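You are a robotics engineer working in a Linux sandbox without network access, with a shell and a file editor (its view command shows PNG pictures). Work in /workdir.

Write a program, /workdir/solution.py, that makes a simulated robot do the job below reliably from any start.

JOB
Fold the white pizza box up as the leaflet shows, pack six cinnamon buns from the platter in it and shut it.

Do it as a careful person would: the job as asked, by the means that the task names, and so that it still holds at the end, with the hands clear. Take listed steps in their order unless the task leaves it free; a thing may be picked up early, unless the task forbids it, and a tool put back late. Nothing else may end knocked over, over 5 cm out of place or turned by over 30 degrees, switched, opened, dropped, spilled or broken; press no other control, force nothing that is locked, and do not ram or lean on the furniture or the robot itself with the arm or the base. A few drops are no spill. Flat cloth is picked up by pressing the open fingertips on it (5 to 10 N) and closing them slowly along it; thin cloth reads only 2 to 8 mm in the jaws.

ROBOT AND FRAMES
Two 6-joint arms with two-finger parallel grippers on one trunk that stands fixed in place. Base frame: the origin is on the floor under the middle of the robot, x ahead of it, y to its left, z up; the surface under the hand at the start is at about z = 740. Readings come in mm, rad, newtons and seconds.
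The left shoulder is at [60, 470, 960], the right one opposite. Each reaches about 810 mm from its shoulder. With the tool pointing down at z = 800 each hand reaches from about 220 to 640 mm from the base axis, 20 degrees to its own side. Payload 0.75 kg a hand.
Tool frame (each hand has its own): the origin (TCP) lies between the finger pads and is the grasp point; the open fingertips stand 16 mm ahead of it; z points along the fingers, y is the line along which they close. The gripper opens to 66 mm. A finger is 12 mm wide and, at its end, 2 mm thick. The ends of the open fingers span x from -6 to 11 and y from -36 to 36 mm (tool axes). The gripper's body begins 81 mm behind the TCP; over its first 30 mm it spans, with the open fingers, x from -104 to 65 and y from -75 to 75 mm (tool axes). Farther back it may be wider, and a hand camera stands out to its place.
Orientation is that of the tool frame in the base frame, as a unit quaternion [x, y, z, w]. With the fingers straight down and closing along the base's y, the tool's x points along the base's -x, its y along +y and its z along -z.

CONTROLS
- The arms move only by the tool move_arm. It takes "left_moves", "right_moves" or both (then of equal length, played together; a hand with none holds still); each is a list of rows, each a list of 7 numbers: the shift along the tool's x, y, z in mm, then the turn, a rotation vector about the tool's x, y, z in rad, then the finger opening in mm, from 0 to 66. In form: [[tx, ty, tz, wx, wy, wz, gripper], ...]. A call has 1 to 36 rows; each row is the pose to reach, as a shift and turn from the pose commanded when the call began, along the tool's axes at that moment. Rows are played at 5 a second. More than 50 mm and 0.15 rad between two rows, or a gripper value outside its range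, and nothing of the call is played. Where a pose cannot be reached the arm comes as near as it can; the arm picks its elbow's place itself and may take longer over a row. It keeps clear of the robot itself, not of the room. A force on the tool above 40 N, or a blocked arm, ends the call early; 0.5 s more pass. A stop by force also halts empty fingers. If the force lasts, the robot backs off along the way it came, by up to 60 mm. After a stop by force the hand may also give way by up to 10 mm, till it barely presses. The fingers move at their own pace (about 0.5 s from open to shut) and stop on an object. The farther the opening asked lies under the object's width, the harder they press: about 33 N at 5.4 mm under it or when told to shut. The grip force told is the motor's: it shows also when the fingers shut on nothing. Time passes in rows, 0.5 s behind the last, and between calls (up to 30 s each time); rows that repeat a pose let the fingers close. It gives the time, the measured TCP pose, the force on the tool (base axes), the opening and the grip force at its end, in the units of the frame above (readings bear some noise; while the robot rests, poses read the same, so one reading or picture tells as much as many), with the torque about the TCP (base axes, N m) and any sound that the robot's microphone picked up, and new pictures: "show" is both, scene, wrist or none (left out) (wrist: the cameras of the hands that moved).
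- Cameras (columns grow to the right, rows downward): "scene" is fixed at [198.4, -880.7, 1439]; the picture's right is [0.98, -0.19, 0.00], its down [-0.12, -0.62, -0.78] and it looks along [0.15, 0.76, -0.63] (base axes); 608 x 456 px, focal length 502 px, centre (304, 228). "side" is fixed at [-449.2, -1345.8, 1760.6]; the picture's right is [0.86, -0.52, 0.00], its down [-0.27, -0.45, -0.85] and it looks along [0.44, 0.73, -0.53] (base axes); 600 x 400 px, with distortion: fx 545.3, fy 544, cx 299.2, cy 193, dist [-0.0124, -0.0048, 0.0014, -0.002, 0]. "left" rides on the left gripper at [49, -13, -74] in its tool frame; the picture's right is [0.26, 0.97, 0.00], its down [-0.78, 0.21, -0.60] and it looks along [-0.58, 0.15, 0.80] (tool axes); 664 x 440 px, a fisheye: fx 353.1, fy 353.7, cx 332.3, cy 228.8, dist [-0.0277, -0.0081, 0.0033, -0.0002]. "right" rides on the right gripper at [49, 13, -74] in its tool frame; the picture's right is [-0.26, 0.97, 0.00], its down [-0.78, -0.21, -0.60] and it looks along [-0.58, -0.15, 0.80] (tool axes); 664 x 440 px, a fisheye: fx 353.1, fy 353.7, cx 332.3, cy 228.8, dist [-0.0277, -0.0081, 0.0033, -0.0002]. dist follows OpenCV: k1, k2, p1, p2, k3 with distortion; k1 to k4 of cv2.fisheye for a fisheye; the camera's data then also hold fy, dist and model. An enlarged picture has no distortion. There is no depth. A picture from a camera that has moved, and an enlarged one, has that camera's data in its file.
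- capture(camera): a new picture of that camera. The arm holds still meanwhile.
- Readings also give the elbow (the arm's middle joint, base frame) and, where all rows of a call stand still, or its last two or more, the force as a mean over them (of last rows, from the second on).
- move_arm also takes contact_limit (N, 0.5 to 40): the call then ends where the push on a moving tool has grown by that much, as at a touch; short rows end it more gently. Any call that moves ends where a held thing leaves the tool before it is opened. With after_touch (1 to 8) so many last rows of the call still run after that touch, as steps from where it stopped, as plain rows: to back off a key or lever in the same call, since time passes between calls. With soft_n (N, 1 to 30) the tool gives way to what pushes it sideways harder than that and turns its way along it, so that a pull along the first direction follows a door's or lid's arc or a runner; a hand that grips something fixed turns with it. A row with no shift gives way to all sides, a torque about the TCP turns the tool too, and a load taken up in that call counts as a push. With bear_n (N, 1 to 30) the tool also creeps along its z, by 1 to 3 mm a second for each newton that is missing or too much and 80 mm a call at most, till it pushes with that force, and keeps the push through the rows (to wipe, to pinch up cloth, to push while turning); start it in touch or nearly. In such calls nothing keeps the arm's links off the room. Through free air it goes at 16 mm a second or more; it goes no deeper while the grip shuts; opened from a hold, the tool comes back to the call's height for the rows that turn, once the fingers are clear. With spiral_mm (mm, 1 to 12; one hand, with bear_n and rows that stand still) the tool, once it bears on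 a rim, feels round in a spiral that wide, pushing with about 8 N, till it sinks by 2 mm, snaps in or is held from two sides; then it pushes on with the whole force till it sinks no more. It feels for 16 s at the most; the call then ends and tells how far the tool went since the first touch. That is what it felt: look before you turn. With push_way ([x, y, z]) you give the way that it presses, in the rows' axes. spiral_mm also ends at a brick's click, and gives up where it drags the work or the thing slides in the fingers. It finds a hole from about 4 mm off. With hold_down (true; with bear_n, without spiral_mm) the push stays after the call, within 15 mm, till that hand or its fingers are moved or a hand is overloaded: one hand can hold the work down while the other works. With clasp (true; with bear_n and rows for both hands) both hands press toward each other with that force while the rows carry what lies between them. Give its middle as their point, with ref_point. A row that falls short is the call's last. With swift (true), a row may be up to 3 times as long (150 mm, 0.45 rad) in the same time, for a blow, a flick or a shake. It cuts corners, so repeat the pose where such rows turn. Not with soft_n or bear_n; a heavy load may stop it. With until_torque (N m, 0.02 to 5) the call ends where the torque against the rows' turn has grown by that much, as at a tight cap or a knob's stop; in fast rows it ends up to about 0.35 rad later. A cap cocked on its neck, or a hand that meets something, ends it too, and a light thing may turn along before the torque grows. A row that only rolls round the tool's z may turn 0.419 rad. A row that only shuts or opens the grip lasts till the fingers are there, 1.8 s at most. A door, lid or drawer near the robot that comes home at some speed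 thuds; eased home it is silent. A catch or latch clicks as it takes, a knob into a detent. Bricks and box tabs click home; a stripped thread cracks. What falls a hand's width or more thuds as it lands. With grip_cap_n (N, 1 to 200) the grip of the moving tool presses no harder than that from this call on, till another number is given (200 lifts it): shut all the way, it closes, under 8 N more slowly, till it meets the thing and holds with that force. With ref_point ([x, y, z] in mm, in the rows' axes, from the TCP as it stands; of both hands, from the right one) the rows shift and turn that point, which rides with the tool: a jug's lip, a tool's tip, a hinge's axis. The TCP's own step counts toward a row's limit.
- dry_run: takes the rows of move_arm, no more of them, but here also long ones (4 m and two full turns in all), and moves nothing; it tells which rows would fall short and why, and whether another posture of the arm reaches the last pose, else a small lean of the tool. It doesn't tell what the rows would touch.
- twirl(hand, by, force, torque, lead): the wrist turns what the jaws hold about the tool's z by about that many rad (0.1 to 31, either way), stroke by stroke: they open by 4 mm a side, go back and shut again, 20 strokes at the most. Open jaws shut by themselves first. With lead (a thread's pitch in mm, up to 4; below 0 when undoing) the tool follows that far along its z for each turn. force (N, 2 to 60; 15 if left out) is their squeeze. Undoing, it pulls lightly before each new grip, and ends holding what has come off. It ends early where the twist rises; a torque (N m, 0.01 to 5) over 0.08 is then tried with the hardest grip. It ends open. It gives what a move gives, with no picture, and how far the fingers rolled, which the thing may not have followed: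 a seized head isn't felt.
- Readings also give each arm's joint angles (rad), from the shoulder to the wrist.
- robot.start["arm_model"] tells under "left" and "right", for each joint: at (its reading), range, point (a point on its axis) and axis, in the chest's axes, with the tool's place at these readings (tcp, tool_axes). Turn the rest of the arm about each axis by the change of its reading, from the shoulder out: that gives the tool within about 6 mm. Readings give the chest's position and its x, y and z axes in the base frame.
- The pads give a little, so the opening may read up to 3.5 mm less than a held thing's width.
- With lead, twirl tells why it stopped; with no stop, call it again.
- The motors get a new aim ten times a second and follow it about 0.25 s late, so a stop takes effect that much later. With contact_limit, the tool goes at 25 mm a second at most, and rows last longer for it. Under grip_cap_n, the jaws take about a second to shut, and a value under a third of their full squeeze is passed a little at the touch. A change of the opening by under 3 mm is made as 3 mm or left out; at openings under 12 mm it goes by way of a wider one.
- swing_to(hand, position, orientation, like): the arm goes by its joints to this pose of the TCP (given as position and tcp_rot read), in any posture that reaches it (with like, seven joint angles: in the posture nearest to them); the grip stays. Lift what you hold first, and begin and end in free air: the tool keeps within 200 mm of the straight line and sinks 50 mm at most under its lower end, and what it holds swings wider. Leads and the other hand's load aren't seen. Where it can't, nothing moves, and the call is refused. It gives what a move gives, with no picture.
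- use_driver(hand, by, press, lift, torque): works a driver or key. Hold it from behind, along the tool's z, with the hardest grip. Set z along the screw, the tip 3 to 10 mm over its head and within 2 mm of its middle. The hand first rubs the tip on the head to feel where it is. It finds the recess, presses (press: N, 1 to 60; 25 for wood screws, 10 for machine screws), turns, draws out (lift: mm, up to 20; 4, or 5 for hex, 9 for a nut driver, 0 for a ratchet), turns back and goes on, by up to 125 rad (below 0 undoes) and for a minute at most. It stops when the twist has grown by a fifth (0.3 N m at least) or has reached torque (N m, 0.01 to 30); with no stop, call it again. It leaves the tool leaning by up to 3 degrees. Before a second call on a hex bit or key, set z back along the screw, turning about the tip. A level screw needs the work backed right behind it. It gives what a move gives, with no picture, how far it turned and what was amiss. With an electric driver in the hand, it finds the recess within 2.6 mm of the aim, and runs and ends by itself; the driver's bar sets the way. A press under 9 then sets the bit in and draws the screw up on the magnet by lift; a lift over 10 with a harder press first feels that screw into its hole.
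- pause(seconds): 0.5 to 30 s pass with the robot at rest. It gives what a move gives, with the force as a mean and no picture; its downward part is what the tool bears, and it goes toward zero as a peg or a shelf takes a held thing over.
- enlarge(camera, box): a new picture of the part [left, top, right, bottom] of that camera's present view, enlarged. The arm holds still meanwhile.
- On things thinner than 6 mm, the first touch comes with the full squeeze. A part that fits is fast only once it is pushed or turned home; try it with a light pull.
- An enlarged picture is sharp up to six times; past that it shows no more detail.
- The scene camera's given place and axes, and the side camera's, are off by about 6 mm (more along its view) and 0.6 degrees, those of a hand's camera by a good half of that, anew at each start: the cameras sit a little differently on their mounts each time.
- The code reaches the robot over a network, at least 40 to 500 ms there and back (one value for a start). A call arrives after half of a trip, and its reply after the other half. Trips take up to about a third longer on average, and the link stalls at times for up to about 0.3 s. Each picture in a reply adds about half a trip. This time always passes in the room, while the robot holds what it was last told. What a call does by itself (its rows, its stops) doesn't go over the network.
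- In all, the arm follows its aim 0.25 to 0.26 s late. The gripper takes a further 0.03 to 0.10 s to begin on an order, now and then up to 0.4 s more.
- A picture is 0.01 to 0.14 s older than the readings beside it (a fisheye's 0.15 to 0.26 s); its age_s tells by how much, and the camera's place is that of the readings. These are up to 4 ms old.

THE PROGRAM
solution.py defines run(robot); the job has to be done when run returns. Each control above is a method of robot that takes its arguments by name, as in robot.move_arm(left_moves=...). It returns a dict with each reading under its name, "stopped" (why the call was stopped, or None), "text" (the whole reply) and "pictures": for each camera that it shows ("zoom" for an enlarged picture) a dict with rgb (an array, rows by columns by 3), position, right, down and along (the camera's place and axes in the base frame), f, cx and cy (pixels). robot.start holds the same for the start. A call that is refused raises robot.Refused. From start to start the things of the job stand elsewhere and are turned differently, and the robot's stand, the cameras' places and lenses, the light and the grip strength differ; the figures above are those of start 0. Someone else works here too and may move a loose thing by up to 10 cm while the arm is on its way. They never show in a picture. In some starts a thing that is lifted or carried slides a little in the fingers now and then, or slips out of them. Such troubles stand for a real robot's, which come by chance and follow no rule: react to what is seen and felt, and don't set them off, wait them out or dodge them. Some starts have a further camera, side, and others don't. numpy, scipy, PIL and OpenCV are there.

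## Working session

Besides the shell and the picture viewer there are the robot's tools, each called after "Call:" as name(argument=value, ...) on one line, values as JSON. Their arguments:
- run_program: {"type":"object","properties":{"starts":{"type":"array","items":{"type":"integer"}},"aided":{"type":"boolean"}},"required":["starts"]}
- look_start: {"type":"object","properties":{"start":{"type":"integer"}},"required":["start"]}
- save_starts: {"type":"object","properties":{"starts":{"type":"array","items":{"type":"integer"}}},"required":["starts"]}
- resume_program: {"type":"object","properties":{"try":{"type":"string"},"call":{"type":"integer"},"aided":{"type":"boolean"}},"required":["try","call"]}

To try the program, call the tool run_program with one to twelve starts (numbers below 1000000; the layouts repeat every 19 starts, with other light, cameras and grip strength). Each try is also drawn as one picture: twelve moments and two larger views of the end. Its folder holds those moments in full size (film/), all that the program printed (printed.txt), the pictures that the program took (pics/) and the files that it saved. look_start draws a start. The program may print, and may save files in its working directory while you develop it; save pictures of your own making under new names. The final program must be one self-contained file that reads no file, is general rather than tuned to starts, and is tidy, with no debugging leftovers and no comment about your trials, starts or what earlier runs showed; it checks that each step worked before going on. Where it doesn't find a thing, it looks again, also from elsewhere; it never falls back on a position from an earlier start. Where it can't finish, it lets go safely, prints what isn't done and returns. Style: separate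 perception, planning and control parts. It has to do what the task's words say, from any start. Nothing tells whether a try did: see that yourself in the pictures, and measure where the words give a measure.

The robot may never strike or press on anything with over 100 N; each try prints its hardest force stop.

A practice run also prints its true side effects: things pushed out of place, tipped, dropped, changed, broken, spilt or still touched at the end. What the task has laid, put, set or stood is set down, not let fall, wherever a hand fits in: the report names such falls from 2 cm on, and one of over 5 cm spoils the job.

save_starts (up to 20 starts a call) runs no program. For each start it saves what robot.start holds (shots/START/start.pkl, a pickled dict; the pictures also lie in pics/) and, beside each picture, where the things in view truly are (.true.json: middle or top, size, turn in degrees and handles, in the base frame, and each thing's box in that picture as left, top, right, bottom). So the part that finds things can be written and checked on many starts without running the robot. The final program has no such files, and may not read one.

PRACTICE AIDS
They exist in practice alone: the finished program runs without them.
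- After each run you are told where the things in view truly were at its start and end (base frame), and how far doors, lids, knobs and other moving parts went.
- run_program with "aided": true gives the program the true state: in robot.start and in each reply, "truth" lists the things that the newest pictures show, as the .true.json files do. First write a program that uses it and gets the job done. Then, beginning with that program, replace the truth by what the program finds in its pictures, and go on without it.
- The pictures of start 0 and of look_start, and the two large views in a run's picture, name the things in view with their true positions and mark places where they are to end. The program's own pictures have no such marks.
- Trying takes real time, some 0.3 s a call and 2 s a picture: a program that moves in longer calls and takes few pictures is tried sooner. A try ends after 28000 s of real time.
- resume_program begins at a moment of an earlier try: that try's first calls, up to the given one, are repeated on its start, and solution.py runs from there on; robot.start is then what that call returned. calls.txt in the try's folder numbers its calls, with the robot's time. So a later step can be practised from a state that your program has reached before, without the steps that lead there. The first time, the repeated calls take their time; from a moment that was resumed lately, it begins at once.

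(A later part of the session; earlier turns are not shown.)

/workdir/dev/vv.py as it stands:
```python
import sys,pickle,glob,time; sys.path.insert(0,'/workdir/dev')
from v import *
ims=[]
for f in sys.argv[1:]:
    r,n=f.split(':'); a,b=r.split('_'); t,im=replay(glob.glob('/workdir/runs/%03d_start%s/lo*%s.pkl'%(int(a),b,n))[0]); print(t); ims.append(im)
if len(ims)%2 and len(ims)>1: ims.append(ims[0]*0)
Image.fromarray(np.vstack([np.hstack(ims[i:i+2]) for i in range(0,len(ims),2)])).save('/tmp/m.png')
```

View /tmp/m.png

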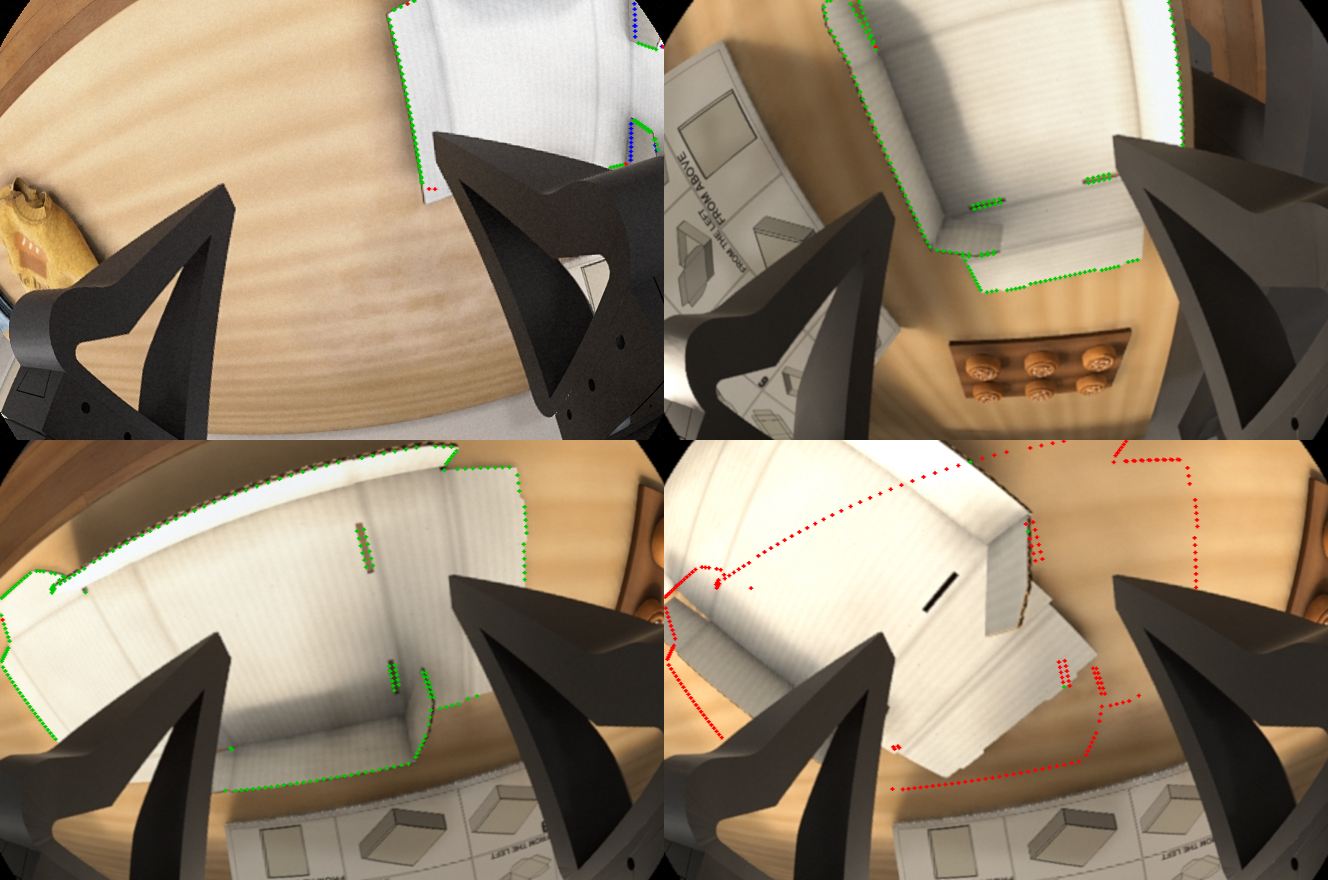

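```bash
cd /workdir; dev/G 80_2 sides 60 120 | grep -v '   down' | head -24; for s in 1 2 5 7 9 18; do grep -h 'CKPT \(sides\|ears\|square\)' runs/080_start$s/log.txt | sed -E 's/call.*real [0-9]+//' | tr '\n' ' '; echo; done
```

```text
look 48 r t86 [433 -127 -2] d2,-1,0 
   top tilt 54 g 49 rs 57
look 63 r t117 [433 -127 -2] d3,-1,0 rs 25/25
   top tilt 54 g 29 rs 111
look 79 r t145 [437 -127 -2] d2,-1,0 rs 56/56
   top tilt 42 g 17 rs 136
look 91 r t166 [440 -127 -2] d-4,-1,0 z2.8 a0.3,-0.1 rs 83/70 rbe -4/-1
slide right side [ 396. -228.] 0
look 103 r t189 [395 -221 1] d2,-2,-0 rbe -4/-1
   top tilt 54 g 50 ls 56
look 120 r t223 [389 -223 1] d1,-2,-1 rbe -4/-1 ls 24/24
   top tilt 54 g 33 ls 106
look 137 r t254 [386 -225 1] d1,-2,-0 rbe -4/-1 ls 56/56
   top tilt 42 g 18 ls 135
look 149 r t277 [382 -225 1] d2,-3,-0 rbe -4/-1 ls 70/70
  . 157 r t293 F1,0,2 g 16.3 2.5 stopped in row 5 (right hand): the force on the tool passed its limit at 40 N (the read
   top tilt 42 g 16 ls 139
   rezero r -4,-6,-5
look 162 r t301 [371 -229 2] d2,-2,-0 rbe -4/-1 ls 78/78
  . 170 r t318 F-0,-0,1 g 20.4 1.7 stopped in row 5 (right hand): the force on the tool passed its limit at 40 N (the re
   top tilt 42 g 20 ls 144
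look 175 r t327 [367 -230 2] d2,-2,-0 rbe -4/-1 ls 83/83 lbe -4/-9
CKPT sides call 176 t330 real 366 [367 -230 742 2] lbe -9 lfe -9 ls 83 rs 70
CKPT sides  [379 -205 742 -1 t0] lbe -11 lfe -11 ls 83 rbe -7 rs 81 CKPT ears  [403 -201 742 0 t0] lfe 72 ls 83 rbe -7 rfe 73 rs 71 CKPT square  [393 -216 742 0 t0] fw 15 iw 80 lfe 71 rbe -7 rfe 73 rs 82 wt 8 
CKPT sides  [367 -230 742 2 t0] lbe -9 lfe -9 ls 83 rs 70 
CKPT sides  [300 -239 742 -1 t0] lbe -8 lfe -8 ls 81 CKPT ears  [393 -222 742 -5 t0] lfe 71 ls 81 rbe -7 rfe 74 rs 70 CKPT square  [386 -232 742 -5 t0] fw 22 iw 84 lfe 71 rbe -7 rfe 73 rs 82 
CKPT sides  [358 -252 742 1 t0] lbe -6 lfe -6 ls 82 rs 82 CKPT ears  [406 -216 742 0 t0] lfe 70 ls 82 rbe -6 rfe 73 rs 70 CKPT square  [396 -231 742 1 t0] fw 23 iw 82 lfe 70 rbe -6 rfe 73 rs 83 
CKPT sides  [449 -275 741 5 t0] rbe -6 rfe -6 rs 80 CKPT ears  [323 -213 742 10 t0] lbe -6 lfe 71 ls 68 rfe 72 rs 70 CKPT square  [391 -252 742 -2 t0] fw 22 iw 83 lfe 70 rbe -6 rfe 73 rs 81 
CKPT sides  [412 -244 742 -8 t0] lbe -7 lfe -7 ls 81 rbe -8 rs 82 CKPT ears  [405 -255 742 -8 t0] lbe -7 lfe 71 ls 67 rfe 72 rs 72 CKPT square  [392 -267 742 -8 t0] fw 15 iw 85 lfe 71 rbe -8 rfe 72 rs 83 
```

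```bash
cd /workdir; python3 dev/vv.py 80_2:0091 80_2:0149; python3 dev/t_look.py 080 | cut -c1-420
```

```text
0091 1.2s  d-4,-1,0 z2.8 rs 83/70 rbe -4/-1 n232 0.82
0149 2.0s  d2,-3,-0 z0.4 rbe -4/-1 n115 0.98
080_1 73 0161:ls 44/8 | 0623:llw 18/6 | 0768:lf 5/11 | 0785:d2,14 lf -4/34 | 0798:d1,12 lf -1/36 | 0811:d3,13 lf -3/36 | 0824:d3,13 lf -2/36 | 0837:d3,13 lf -3/37 | 0850:d2,13 lf -3/37 | 0861:d3,13 lf -3/37 | 0873:d3,14 lf -1/38 | 0884:d3,14 lf -1/38
080_18 48 0462:fw 46/51
080_2 20 0091:d-5,1 rs 83/70 | 0225:LOST
080_5 55 0275:d14,-1 ls 96/81 | 0527:fw 24/51 | 0544:LOST | 0620:LOST | 0694:d8,17 fw 55/68 | 0703:d8,-0 | 0712:d7,1 | 0715:d8,1 | 0770:d7,3 fw 100/68 | 0780:LOST
080_7 86 0728:d-4,-3 | 0795:llw 17/7 | 0939:d5,4 lf 1/24 | 0987:bw 25/0 | 1108:LOST | 1180:l 86/92
080_9 82 0856:llw 13/2 | 0987:bw 23/0
bad 33 of 364 median angle err 0.5 time 1.2
```

View /tmp/m.png

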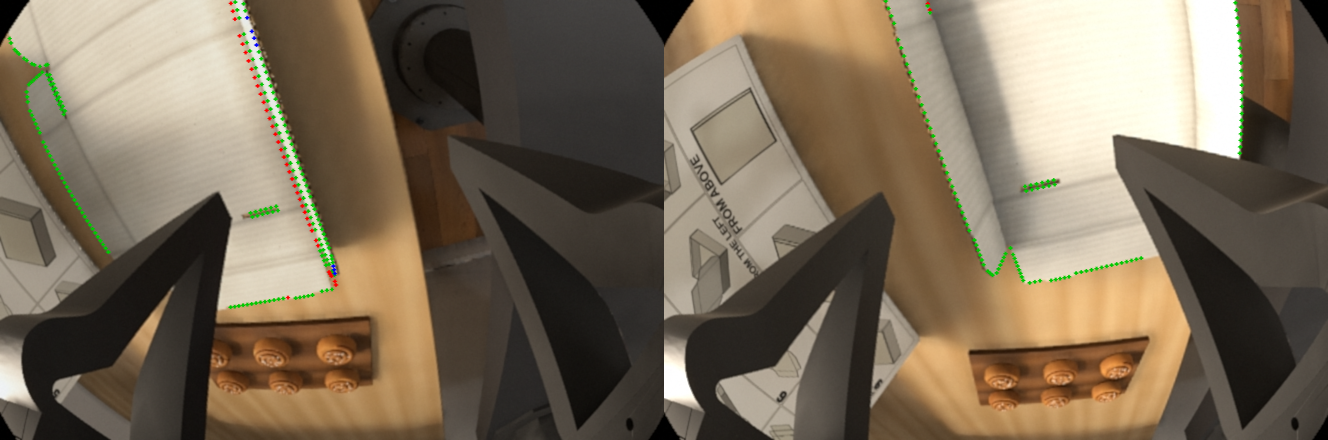

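```bash
cd /workdir; dev/G 80_18 lock 90 175 | grep -v 'left the tool\|rezero' | sed -E 's/[lr]be -?[0-9]+(\/-?[0-9]+)? ?//g; s/stopped in row/row/; s/the force on the tool passed its limit at/F>/; s/\(the readings are from//'
```

```text
slide left side [ 330. -162.] 4
look 390 r t765 [331 -157 6] d-3,-3,-1 iw 64/84
look 393 r t768 [331 -157 6] d-3,-3,-1 iw 63/84
look 398 l t779 [331 -157 6] d-3,-4,-1 iw 65/84
  stand_up None l t813 e2,0,0 F-1,8,16 g 30.2 6.2 [331 -157 6] fw 92 iw 76 lfe 98 ls 76 rfe 98 rs 76 wt 3
  square_sides None l t813 e2,0,0 F-1,8,16 g 30.2 6.2 [331 -157 6] fw 92 iw 76 lfe 98 ls 76 rfe 98 rs 76 wt 3
  . 453 l t871 F1,-4,1 g 19.6 16.4 row 2 (left hand): F> 40 N    [332 -158 6] iw 128 ls 87 rs 87 wt 24
look 462 r t885 [329 -164 6] d-2,-2,-1 wt 31/9 iw 69/85
look 465 r t891 [329 -164 6] d-2,-2,-1 wt 29/9 iw 68/85
look 470 l t901 [331 -162 6] d-3,-7,-1 z-1.1 a-0.0,0.1 wt 20/9 iw 73/85
  stand_up None l t932 e-1,1,-2 F-4,16,21 g 30.6 9.0 [332 -163 6] fw 94 iw 73 lfe 111 ls 78 rfe 117 rs 78 wt 14
  square_sides None l t932 e-1,1,-2 F-4,16,21 g 30.6 9.0 [332 -163 6] fw 94 iw 73 lfe 111 ls 78 rfe 117 rs 78 wt 14
  . 514 l t977 F6,-12,1 g 31.2 2.3 row 3 (left hand): F> 40 N    [330 -168 4] iw 106 ls 82 rs 84 wt 13
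look 523 r t992 [328 -179 5] d-3,-2,-1 wt 33/10 iw 65/85
slide left side [ 330. -162.] 4
look 532 r t1011 [328 -158 5] d-2,-2,-1 wt 31/10 iw 66/85
look 535 r t1014 [328 -158 5] d-2,-2,-1 wt 30/10 iw 67/85
look 540 l t1025 [330 -156 5] d-3,-7,-1 z-1.2 a-0.0,0.1 wt 20/10 iw 72/85
  stand_up None l t1051 e1,2,-2 F1,10,16 g 29.9 8.5 [330 -156 5] fw 93 iw 78 lfe 104 ls 79 rfe 106 rs 79 wt 12
  square_sides None l t1051 e1,2,-2 F1,10,16 g 29.9 8.5 [330 -156 5] fw 93 iw 78 lfe 104 ls 79 rfe 106 rs 79 wt 12
  roll True l t1114 e2,-0,-1 F-1,9,6 g 9.2 23.4 [331 -160 6] fw 91 iw 122 ls 88 rs 88 wt 56
  seat False l t1188 e-3,7,-6 F-4,12,1 g 15.0 0.3 [331 -151 742 7] iw 119 ls 88 rs 88 wt 56
look 653 r t1204 [332 -157 6] d-3,-2,-0 wt 36/32
  stand_up None l t1243 e-1,3,-8 F0,4,14 g 30.0 4.8 [332 -156 6] fw 88 rs 84 wt 36
  square_sides None l t1243 e-1,3,-8 F0,4,14 g 30.0 4.8 [332 -156 6] fw 88 rs 84 wt 36
  roll True l t1314 e-0,2,-8 F5,7,-0 g 8.7 32.8 [334 -156 7] iw 121 ls 88 rs 88 wt 59
  seat False l t1393 e1,3,-8 F4,-14,-3 g 15.3 0.3 [340 -150 742 11] iw 119 ls 88 rs 88 wt 55
look 780 r t1408 [335 -153 9] d-3,-3,-1 wt 36/32
    J.persist(J.steps()[k][1])
final.Failed: the front wall would not lock
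   zoom [335 -153 742 9] iw 81 ls 84 rs 84 wt 32
```

```bash
cd /workdir; for s in 9 7 1; do echo "== $s";  awk '$0=="== lock"{p=1;next} /^== /{p=0} p' runs/080_start$s/log.txt | grep -v 'left the tool\|rezero\|^look' | sed -E 's/[lr]be -?[0-9]+(\/-?[0-9]+)? ?//g; s/stopped in row/row/; s/the force on the tool passed its limit at/F>/; s/\(the readings are from//; s/ 74[12] / /' | cut -c1-170; done
```

```text
== 9
slide left side [ 324. -168.] 4
  stand_up None l t806 e1,-1,1 F-2,7,22 g 30.8 8.7 [323 -167 4 t0] fw 92 iw 79 lfe 98 ls 76 rfe 98 rs 76
  square_sides None l t806 e1,-1,1 F-2,7,22 g 30.8 8.7 [323 -167 4 t0] fw 92 iw 79 lfe 98 ls 76 rfe 98 rs 76
  roll True l t866 e-2,2,-4 F2,3,-1 g 8.7 23.0 [322 -165 5 t0] fw 90 iw 122 lfe 90 ls 88 rfe 90 rs 88 wt 58
  seat False l t930 e-4,5,-6 F-0,2,2 g 15.0 0.9 [323 -160 6 t0] fw 90 iw 120 lfe 90 ls 88 rfe 90 rs 88 wt 55
slide left side [ 324. -168.] 4
  stand_up None l t999 e-4,1,-5 F-2,13,18 g 30.8 9.7 [323 -166 4 t0] fw 91 iw 85 lfe 93 ls 82 rfe 93 rs 82 wt 28
  square_sides None l t999 e-4,1,-5 F-2,13,18 g 30.8 9.7 [323 -166 4 t0] fw 91 iw 85 lfe 93 ls 82 rfe 93 rs 82 wt 28
  roll True l t1066 e2,-0,-0 F-3,12,5 g 8.9 22.8 [324 -169 5 t0] fw 90 iw 122 lfe 90 ls 88 rfe 90 rs 88 wt 57
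  . 680 l t1096 F-2,12,3 g 15.2 0.0  ['heard: click, click'] [317 -166 6 t0] fw 90 iw 97 lfe 90 ls 89 rfe 90 rs 89 wt 84
  seat True l t1097 e-7,-1,-4 F-2,11,2 g 15.2 0.0 [317 -166 6 t0] fw 90 iw 94 lfe 90 ls 89 rfe 90 rs 89 wt 86
CKPT lock call 692 t1114 real 691 [317 -166 6 t0] fw 90 iw 93 ls 89 rs 89 wt 86
== 7
slide left side [ 330. -162.] 4
  stand_up None l t766 e-2,-0,-0 F-1,8,23 g 30.4 9.2 [334 -163 5 t0] fw 91 iw 82 lfe 96 ls 77 rfe 95 rs 77
  square_sides None l t766 e-2,-0,-0 F-1,8,23 g 30.4 9.2 [334 -163 5 t0] fw 91 iw 82 lfe 96 ls 77 rfe 95 rs 77
  roll True l t822 e-3,2,-4 F8,-20,1 g 8.8 24.5 [332 -161 7 t0] fw 90 iw 121 lfe 90 ls 88 rfe 90 rs 88 wt 58
  seat False l t886 e-2,3,-6 F-1,2,0 g 15.2 1.1 [332 -158 7 t0] fw 90 iw 120 lfe 90 ls 88 rfe 90 rs 88 wt 55
  stand_up None l t932 e-6,-0,-5 F-4,15,26 g 30.2 8.7 [334 -160 6 t0] fw 91 iw 82 lfe 93 ls 82 rfe 93 rs 82 wt 29
  square_sides None l t932 e-6,-0,-5 F-4,15,26 g 30.2 8.7 [334 -160 6 t0] fw 91 iw 82 lfe 93 ls 82 rfe 93 rs 82 wt 29
  roll True l t988 e-1,-2,1 F-1,3,6 g 9.0 22.1 [334 -164 6 t0] fw 90 iw 121 lfe 90 ls 88 rfe 90 rs 88 wt 58
  . 658 r t1017 F-0,-1,4 g 0.0 24.0 row 3 (right hand): F> 40 N   [330 -159 4 t0] fw 90 iw 114 lfe 90 ls 88 rfe 90 rs 88 wt 66
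  . 666 r t1027 F6,5,3 g 0.0 24.0 row 3 (right hand): F> 40 N   [330 -158 4 t0] fw 90 iw 103 lfe 90 ls 89 rfe 90 rs 89 wt 78
  . 669 r t1031 F2,2,22 g 0.0 23.4  ['heard: click, click'] [330 -158 4 t0] fw 90 iw 99 lfe 90 ls 89 rfe 90 rs 89 wt 80
  . 674 r t1037 F-6,-7,2 g 0.0 23.7 row 3 (right hand): F> 41 N   [331 -158 5 t0] fw 90 iw 99 lfe 90 ls 89 rfe 90 rs 89 wt 81
  seat True l t1040 e-6,4,-6 F-1,4,0 g 14.9 0.1 [331 -159 5 t0] fw 90 iw 99 lfe 90 ls 89 rfe 90 rs 89 wt 80
CKPT lock call 687 t1056 real 720 [335 -177 5 t0] fw 90 iw 99 lfe 90 ls 89 rfe 90 rs 89 wt 80
== 1
slide left side [ 330. -162.] 4
  stand_up None l t824 e-0,1,-0 F-2,7,14 g 29.3 7.6 [332 -159 4 t0] fw 91 iw 78 lfe 94 ls 77 rfe 95 rs 77 wt 6
  square_sides None l t824 e-0,1,-0 F-2,7,14 g 29.3 7.6 [332 -159 4 t0] fw 91 iw 78 lfe 94 ls 77 rfe 95 rs 77 wt 6
  roll True l t878 e2,-1,-0 F3,-5,13 g 9.5 23.7 [333 -161 3 t0] fw 90 iw 122 lfe 90 ls 88 rfe 90 rs 88 wt 55
  . 519 l t924 F-4,18,3 g 15.2 0.0  ['heard: click, click'] [331 -158 2 t0] fw 90 iw 98 lfe 90 ls 89 rfe 90 rs 89 wt 81
  seat True l t925 e-4,4,-8 F-3,13,2 g 15.2 0.1 [331 -158 2 t0] fw 90 iw 98 lfe 90 ls 89 rfe 90 rs 89 wt 81
CKPT lock call 531 t944 real 329 [334 -175 3 t0] fw 90 iw 98 lfe 90 ls 89 rfe 90 rs 89 wt 81
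```

```bash
cd /workdir; awk '$0=="== fw"{p=1;next} /^== bears/{p=0} p' runs/080_start5/log.txt | grep -v 'left the tool\|rezero\|LOST\|square_sides\|down' | sed -E 's/[lr]be -?[0-9]+(\/-?[0-9]+)? ?//g; s/stopped in row/row/; s/the force on the tool passed its limit at/F>/; s/\(the readings are from//; s/ 74[12] / /' | cut -c1-150 | head -24;  awk '$0=="== survey"{p=1;next} /^== clear/{p=0} p' runs/080_start5/log.txt | cut -c1-200; grep -h '^cal' runs/080_start*/log.txt | cut -c1-170
```

```text
look 402 r t658 [387 -232 -5] d9,-0,0 z0.1 a0.0,-0.0 wt 41/1 iw 42/84
   top tilt 45 g 56 fw 46
look 419 r t689 [387 -230 -5] d10,0,0 z0.9 a0.0,-0.0 fw 11/16 wt 40/1 iw 49/84
   top tilt 45 g 53 fw 64
look 436 r t720 [386 -234 -5] d9,1,0 z0.9 a0.0,-0.1 fw 18/22 wt 37/1 iw 51/84
CKPT fw call 437 t724 real 110 [386 -234 -5 t0] fw 22 iw 84 lfe 71 ls 73 rfe 74 rs 70
== square
look 440 r t728 [386 -234 -5] d8,0,0 z0.1 a-0.0,-0.0 iw 50/84
look 448 r t739 [386 -233 -5] d9,-1,-0 z-0.0 a0.0,-0.0 iw 50/84
CKPT square call 454 t749 real 30 [386 -232 -5 t0] fw 22 iw 84 lfe 71 rfe 73 rs 82
== lock
slide left side [ 330. -162.] 4
look 463 r t762 [317 -161 5] d9,1,-1 z-0.9 a-0.0,-0.0 iw 49/84
look 466 r t765 [317 -161 5] d10,1,-1 z-0.7 a-0.0,-0.0 iw 49/84
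look 471 l t774 [318 -159 5] d9,1,-1 z1.1 a0.0,-0.1 fw 19/22 wt 36/1 iw 52/84
  stand_up None l t796 e1,-1,1 F-0,8,16 g 30.7 7.8 [318 -159 5 t0] fw 89 iw 84 lfe 92 rfe 90 rs 77
  . 518 l t839 F5,-15,-3 g 35.1 0.1 row 1 (left hand): F> 40 N    [320 -160 5 t0] fw 86 iw 119 lfe 89 ls 86 rfe 89 rs 86 wt 3
look 527 r t851 [320 -172 5] d9,-1,0 z-0.7 a-0.0,-0.0 fw 24/51 wt 38/1 iw 76/84
slide left side [ 330. -162.] 4
look 536 r t866 [321 -165 5] d8,1,-1 z-0.3 a-0.0,-0.0 iw 73/84
look 539 r t868 [321 -165 5] d9,0,-0 z-0.2 a-0.0,-0.0 iw 73/84
look 547 l t882 [322 -163 5] d13,-8,-1 z-0.9 a-0.0,0.1 fw 38/50 iw 70/84
  stand_up None l t910 e-0,-0,-1 F-3,14,22 g 31.2 9.5 [322 -163 5 t0] fw 102 iw 71 lfe 137 ls 70 rfe 139 rs 69 wt 5
  . 611 l t967 F-1,4,2 g 22.4 4.0 row 2 (left hand): F> 40 N    [348 -157 14 t0] fw 113 iw 89 lfe 156 rfe 139 rs 24 wt 2
   rezero l 0,1,-8
cal [403.7 -259.8 -21.8]  [4.1 1.9 1.2 1.8 1.  0.5 0.9 1.1 0.9 0.7 1.  1.4 0.7] [ 1.1 -0.5  0.4 -2.6 -2.   0.3] [-1.   0.  -0.4  2.4 -1.9  0.2]
cal [403.7 -259.7 -21.8]  [1.2 0.8 0.9 2.2 2.  1.1 0.7 1.  0.9 1.8 1.1 1.1 1.1] [ 1.2 -0.4  0.3 -2.7 -1.9  0.6] [-1.  -0.  -0.3  2.4 -2.   0.1]
CKPT survey call 72 t111 real 188 [394 -260 741 -22 t0]
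cal [465.8 -179.7 -4.3]  [0.5 0.8 0.5 0.5 0.8 0.4 0.9 0.6 1.2 0.5 0.8 0.5 0.4] [ 0.8 -0.3  0.2 -1.4  1.6 -2.3] [ 1.5  0.5 -1.1 -3.2  1.3  2.9]
cal [508.3 -266.5 -11.2]  [0.7 1.4 0.5 1.1 0.4 0.5 0.8 1.  0.9 0.8 1.1 0.7 0.7] [-0.  -0.4  0.3 -1.4 -1.2  0.3] [-2.  -0.1 -0.1  3.   2.5  3.2]
cal [434.4 -128.6 -1.9]  [0.7 0.5 0.9 1.  0.7 0.5 0.9 0.8 0.9 0.6 0.6 0.7 0.5] [ 1.  -0.5  0.4 -3.  -0.5 -3.7] [-0.2  0.2 -0.5 -0.3  0.7 -0.5]
cal [403.7 -259.8 -21.8]  [4.1 1.9 1.2 1.8 1.  0.5 0.9 1.1 0.9 0.7 1.  1.4 0.7] [ 1.1 -0.5  0.4 -2.6 -2.   0.3] [-1.   0.  -0.4  2.4 -1.9  0.2]
cal [403.7 -259.7 -21.8]  [1.2 0.8 0.9 2.2 2.  1.1 0.7 1.  0.9 1.8 1.1 1.1 1.1] [ 1.2 -0.4  0.3 -2.7 -1.9  0.6] [-1.  -0.  -0.3  2.4 -2.   0.1]
cal [450.9 -200.1 4.6]  [0.5 0.9 0.6 1.4 1.4 1.  0.7 1.5 1.7 0.9 0.8 1.8 1.4] [-0.7 -0.4  0.7  1.6 -1.  -1.9] [-0.1 -0.  -0.2 -0.4  1.2 -3.1]
cal [334.3 -169.5 9.4]  [0.6 0.7 0.5 0.9 0.7 0.7 0.7 0.5 0.6 0.7 0.6 0.6 0.4] [ 0.5 -0.6  0.4 -1.1  0.2 -1.8] [-0.2  0.2 -0.6  0.7  0.6 -2.7]
```

```bash
cd /workdir; cat runs/080*/log.txt runs/078*/log.txt | grep '   down' | awk '{split($2,a,","); print a[3]}' | sort -n | awk '{v[NR]=$1} END{print NR,v[1],v[int(NR/2)],v[int(NR*.95)],v[NR-3],v[NR-2],v[NR-1],v[NR]}'; dev/G 80_7 pack 60 150 | tail -32; dev/G 80_7 shut 20 150; dev/G 80_9 shut 20 150
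```

```text
249 -0.7 0.6 1.7 2.3 2.7 2.8 5.6
packed 59,-40
  grip l t1630 e-0,-2,0 F1,1,-6 g 43.8 3.1 [319 -96 5] lf 41 
  moved None l t1638 e1,-1,1 F-9,18,4 g 53.8 0.1 [319 -96 5] bw 26 lbe 86 rbe 86 
packed -56,-36 60,-40
  grip l t1660 e0,-0,-1 F0,0,-6 g 43.8 2.3 [319 -96 5] 
  moved None l t1668 e1,-2,-1 F4,-8,1 g 53.9 0.0 [319 -96 5] bw 26 lbe 85 rbe 86 
   rezero l 1,-1,9
packed -56,-36 3,-39 60,-39
   rezero l -1,1,-11
  buns 1066 t1680 3/6 6,-6
  grip l t1691 e-1,0,-0 F1,0,-7 g 41.3 5.1 [319 -96 5] lbe 85 
  moved None l t1698 e-1,2,-1 F-1,4,0 g 54.2 0.1 [319 -96 5] bw 26 lbe 85 
  buns 1083 t1703 5/6 6,6
packed -56,-36 4,-41 53,30 59,-40
  grip l t1720 e1,1,2 F0,0,-7 g 43.5 2.8 [319 -96 5] lf 41 
   rezero l -8,17,-37
   LOST 1108
   rezero l -2,-1,8
look 1112 l t1744 [303 -148 17] d-4,11,-1 z1.2 a0.0,-0.1 wt 86/79 iw 94/100
  buns 1112 t1744 4/6 TILT248,-144,755,t180
   rezero l 1,1,-8
  buns 1115 t1748 4/6 TILT248,-144,755,t180
  buns 1118 t1753 6/6 TILT248,-144,755,t180
packed 54,19 4,-55 61,-53 -59,-43 -56,14
  buns 1121 t1758 2/6 -1,-9 TILT248,-144,755,t180
  buns 1124 t1760 1/6 TILT248,-144,755,t180
  grip l t1771 e1,-3,-0 F1,-0,-6 g 43.5 2.5 [303 -148 17] iw 100 lbe 85 lf 41 wt 79
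  moved None l t1779 e-1,-1,-0 F-0,0,1 g 54.4 0.1 [299 -152 17] iw 100 lbe 85 wt 79
  buns 1141 t1783 5/6 TILT241,-150,755,t180
  buns 1144 t1787 5/6 2,-8 1,-8 TILT241,-150,755,t180
packed 4,35 -56,-40 62,29 -54,12 61,-39 3,-45
CKPT pack call 1145 t1789 real 301 [299 -152 17] iw 100 lf 41 wt 79
look 1148 l t1792 [299 -152 17] d-1,-0,-0 wt 86/79 iw 94/100 lf 38/41
look 1151 r t1796 [299 -152 17] d-2,-1,-0 wt 86/79 iw 94/100
  swing_over None l t1805 e-3,-2,-1 F-0,3,24 g 0.0 6.3 [299 -152 17] iw 100 lbe 85 wt 79
   pressed l t1827 e-0,2,-3 F-5,11,4 g 44.6 0.2 [299 -151 18] bw 90 iw 100 l 55 lbe 90 lf 81 llw 89 rbe 90 wt 79
  bend_flap None l t1827 e-0,2,-3 F-5,11,4 g 44.6 0.2 [299 -151 18] bw 90 iw 100 l 55 lbe 90 lf 81 llw 89 rbe 90 wt 79
  tuck True l t1834 e1,-0,0 F-5,12,3 g 49.6 0.1 [300 -151 18] bw 90 iw 100 l 79 lbe 90 lf 97 wt 79
  press_home None l t1840 e-0,-0,0 F1,-1,-6 g 49.6 0.1 [300 -150 18] iw 100 l 92 lf 89 llw 89 wt 79
  buns 1180 t1851 0/6 TILT242,-149,755,t180
is_shut True 89+86 [300 -150 18] bw 90 iw 100 l 92 lf 89 wt 79
CKPT shut call 1181 t1854 real 117 [300 -150 18] bw 90 iw 100 l 92 lf 89 wt 79
look 1131 l t1848 [326 -103 -2] d0,1,0 
look 1134 r t1854 [326 -103 -2] d-0,0,0 
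  swing_over None l t1862 e0,2,-1 F2,-3,19 g 0.0 0.0 [326 -103 -2] 
   pressed l t1882 e1,2,0 F-6,10,4 g 44.5 0.3 [325 -102 -2] bw 89 l 59 lbe 90 lf 70 llw 87 rbe 90 
  bend_flap None l t1882 e1,2,0 F-6,10,4 g 44.5 0.3 [325 -102 -2] bw 89 l 59 lbe 90 lf 70 llw 87 rbe 90 
  tuck True l t1889 e-0,-0,5 F-6,10,3 g 50.4 0.4 [325 -101 -2] bw 87 l 81 lbe 89 lf 92 
  press_home None l t1897 e2,1,4 F-2,1,-6 g 50.2 0.2 [325 -101 -2] l 93 lf 86 llw 88 
is_shut True 88+93 [325 -101 -2] bw 88 l 93 lf 86 
CKPT shut call 1163 t1911 real 113 [325 -101 -2] bw 88 l 93 lf 86 
```

```bash
cd /workdir && ls src dev && wc src/*
```

```text
dev:
G
L
M
S
__pycache__
arm0.py
build.py
cal0.pkl
cal0.py
cal1.py
cal2.py
ck
ed.py
exp.py
final.py
fing.py
h.py
kin0.py
lib0.py
mont.py
obs.pkl
outline.py
rect.py
rect_raw.png
sag0.py
sag1.py
sag2.py
sag3.py
sag4.py
sol_exp1.py
t_bun.py
t_cal.py
t_edge.py
t_find.py
t_look.py
t_obs.py
t_pack.py
t_plan.py
tip0.py
tip1.py
top.py
v.py
vb.py
vis0.py
vv.py
x.py
x_roll.py
y.py

src:
a_geometry.py
b_perception.py
c_planning.py
d_control.py
e_job.py
   317   1765  14211 src/a_geometry.py
   425   2891  23019 src/b_perception.py
   403   2682  20924 src/c_planning.py
   537   2652  24279 src/d_control.py
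   412   1787  19029 src/e_job.py
  2094  11777 101462 total
```

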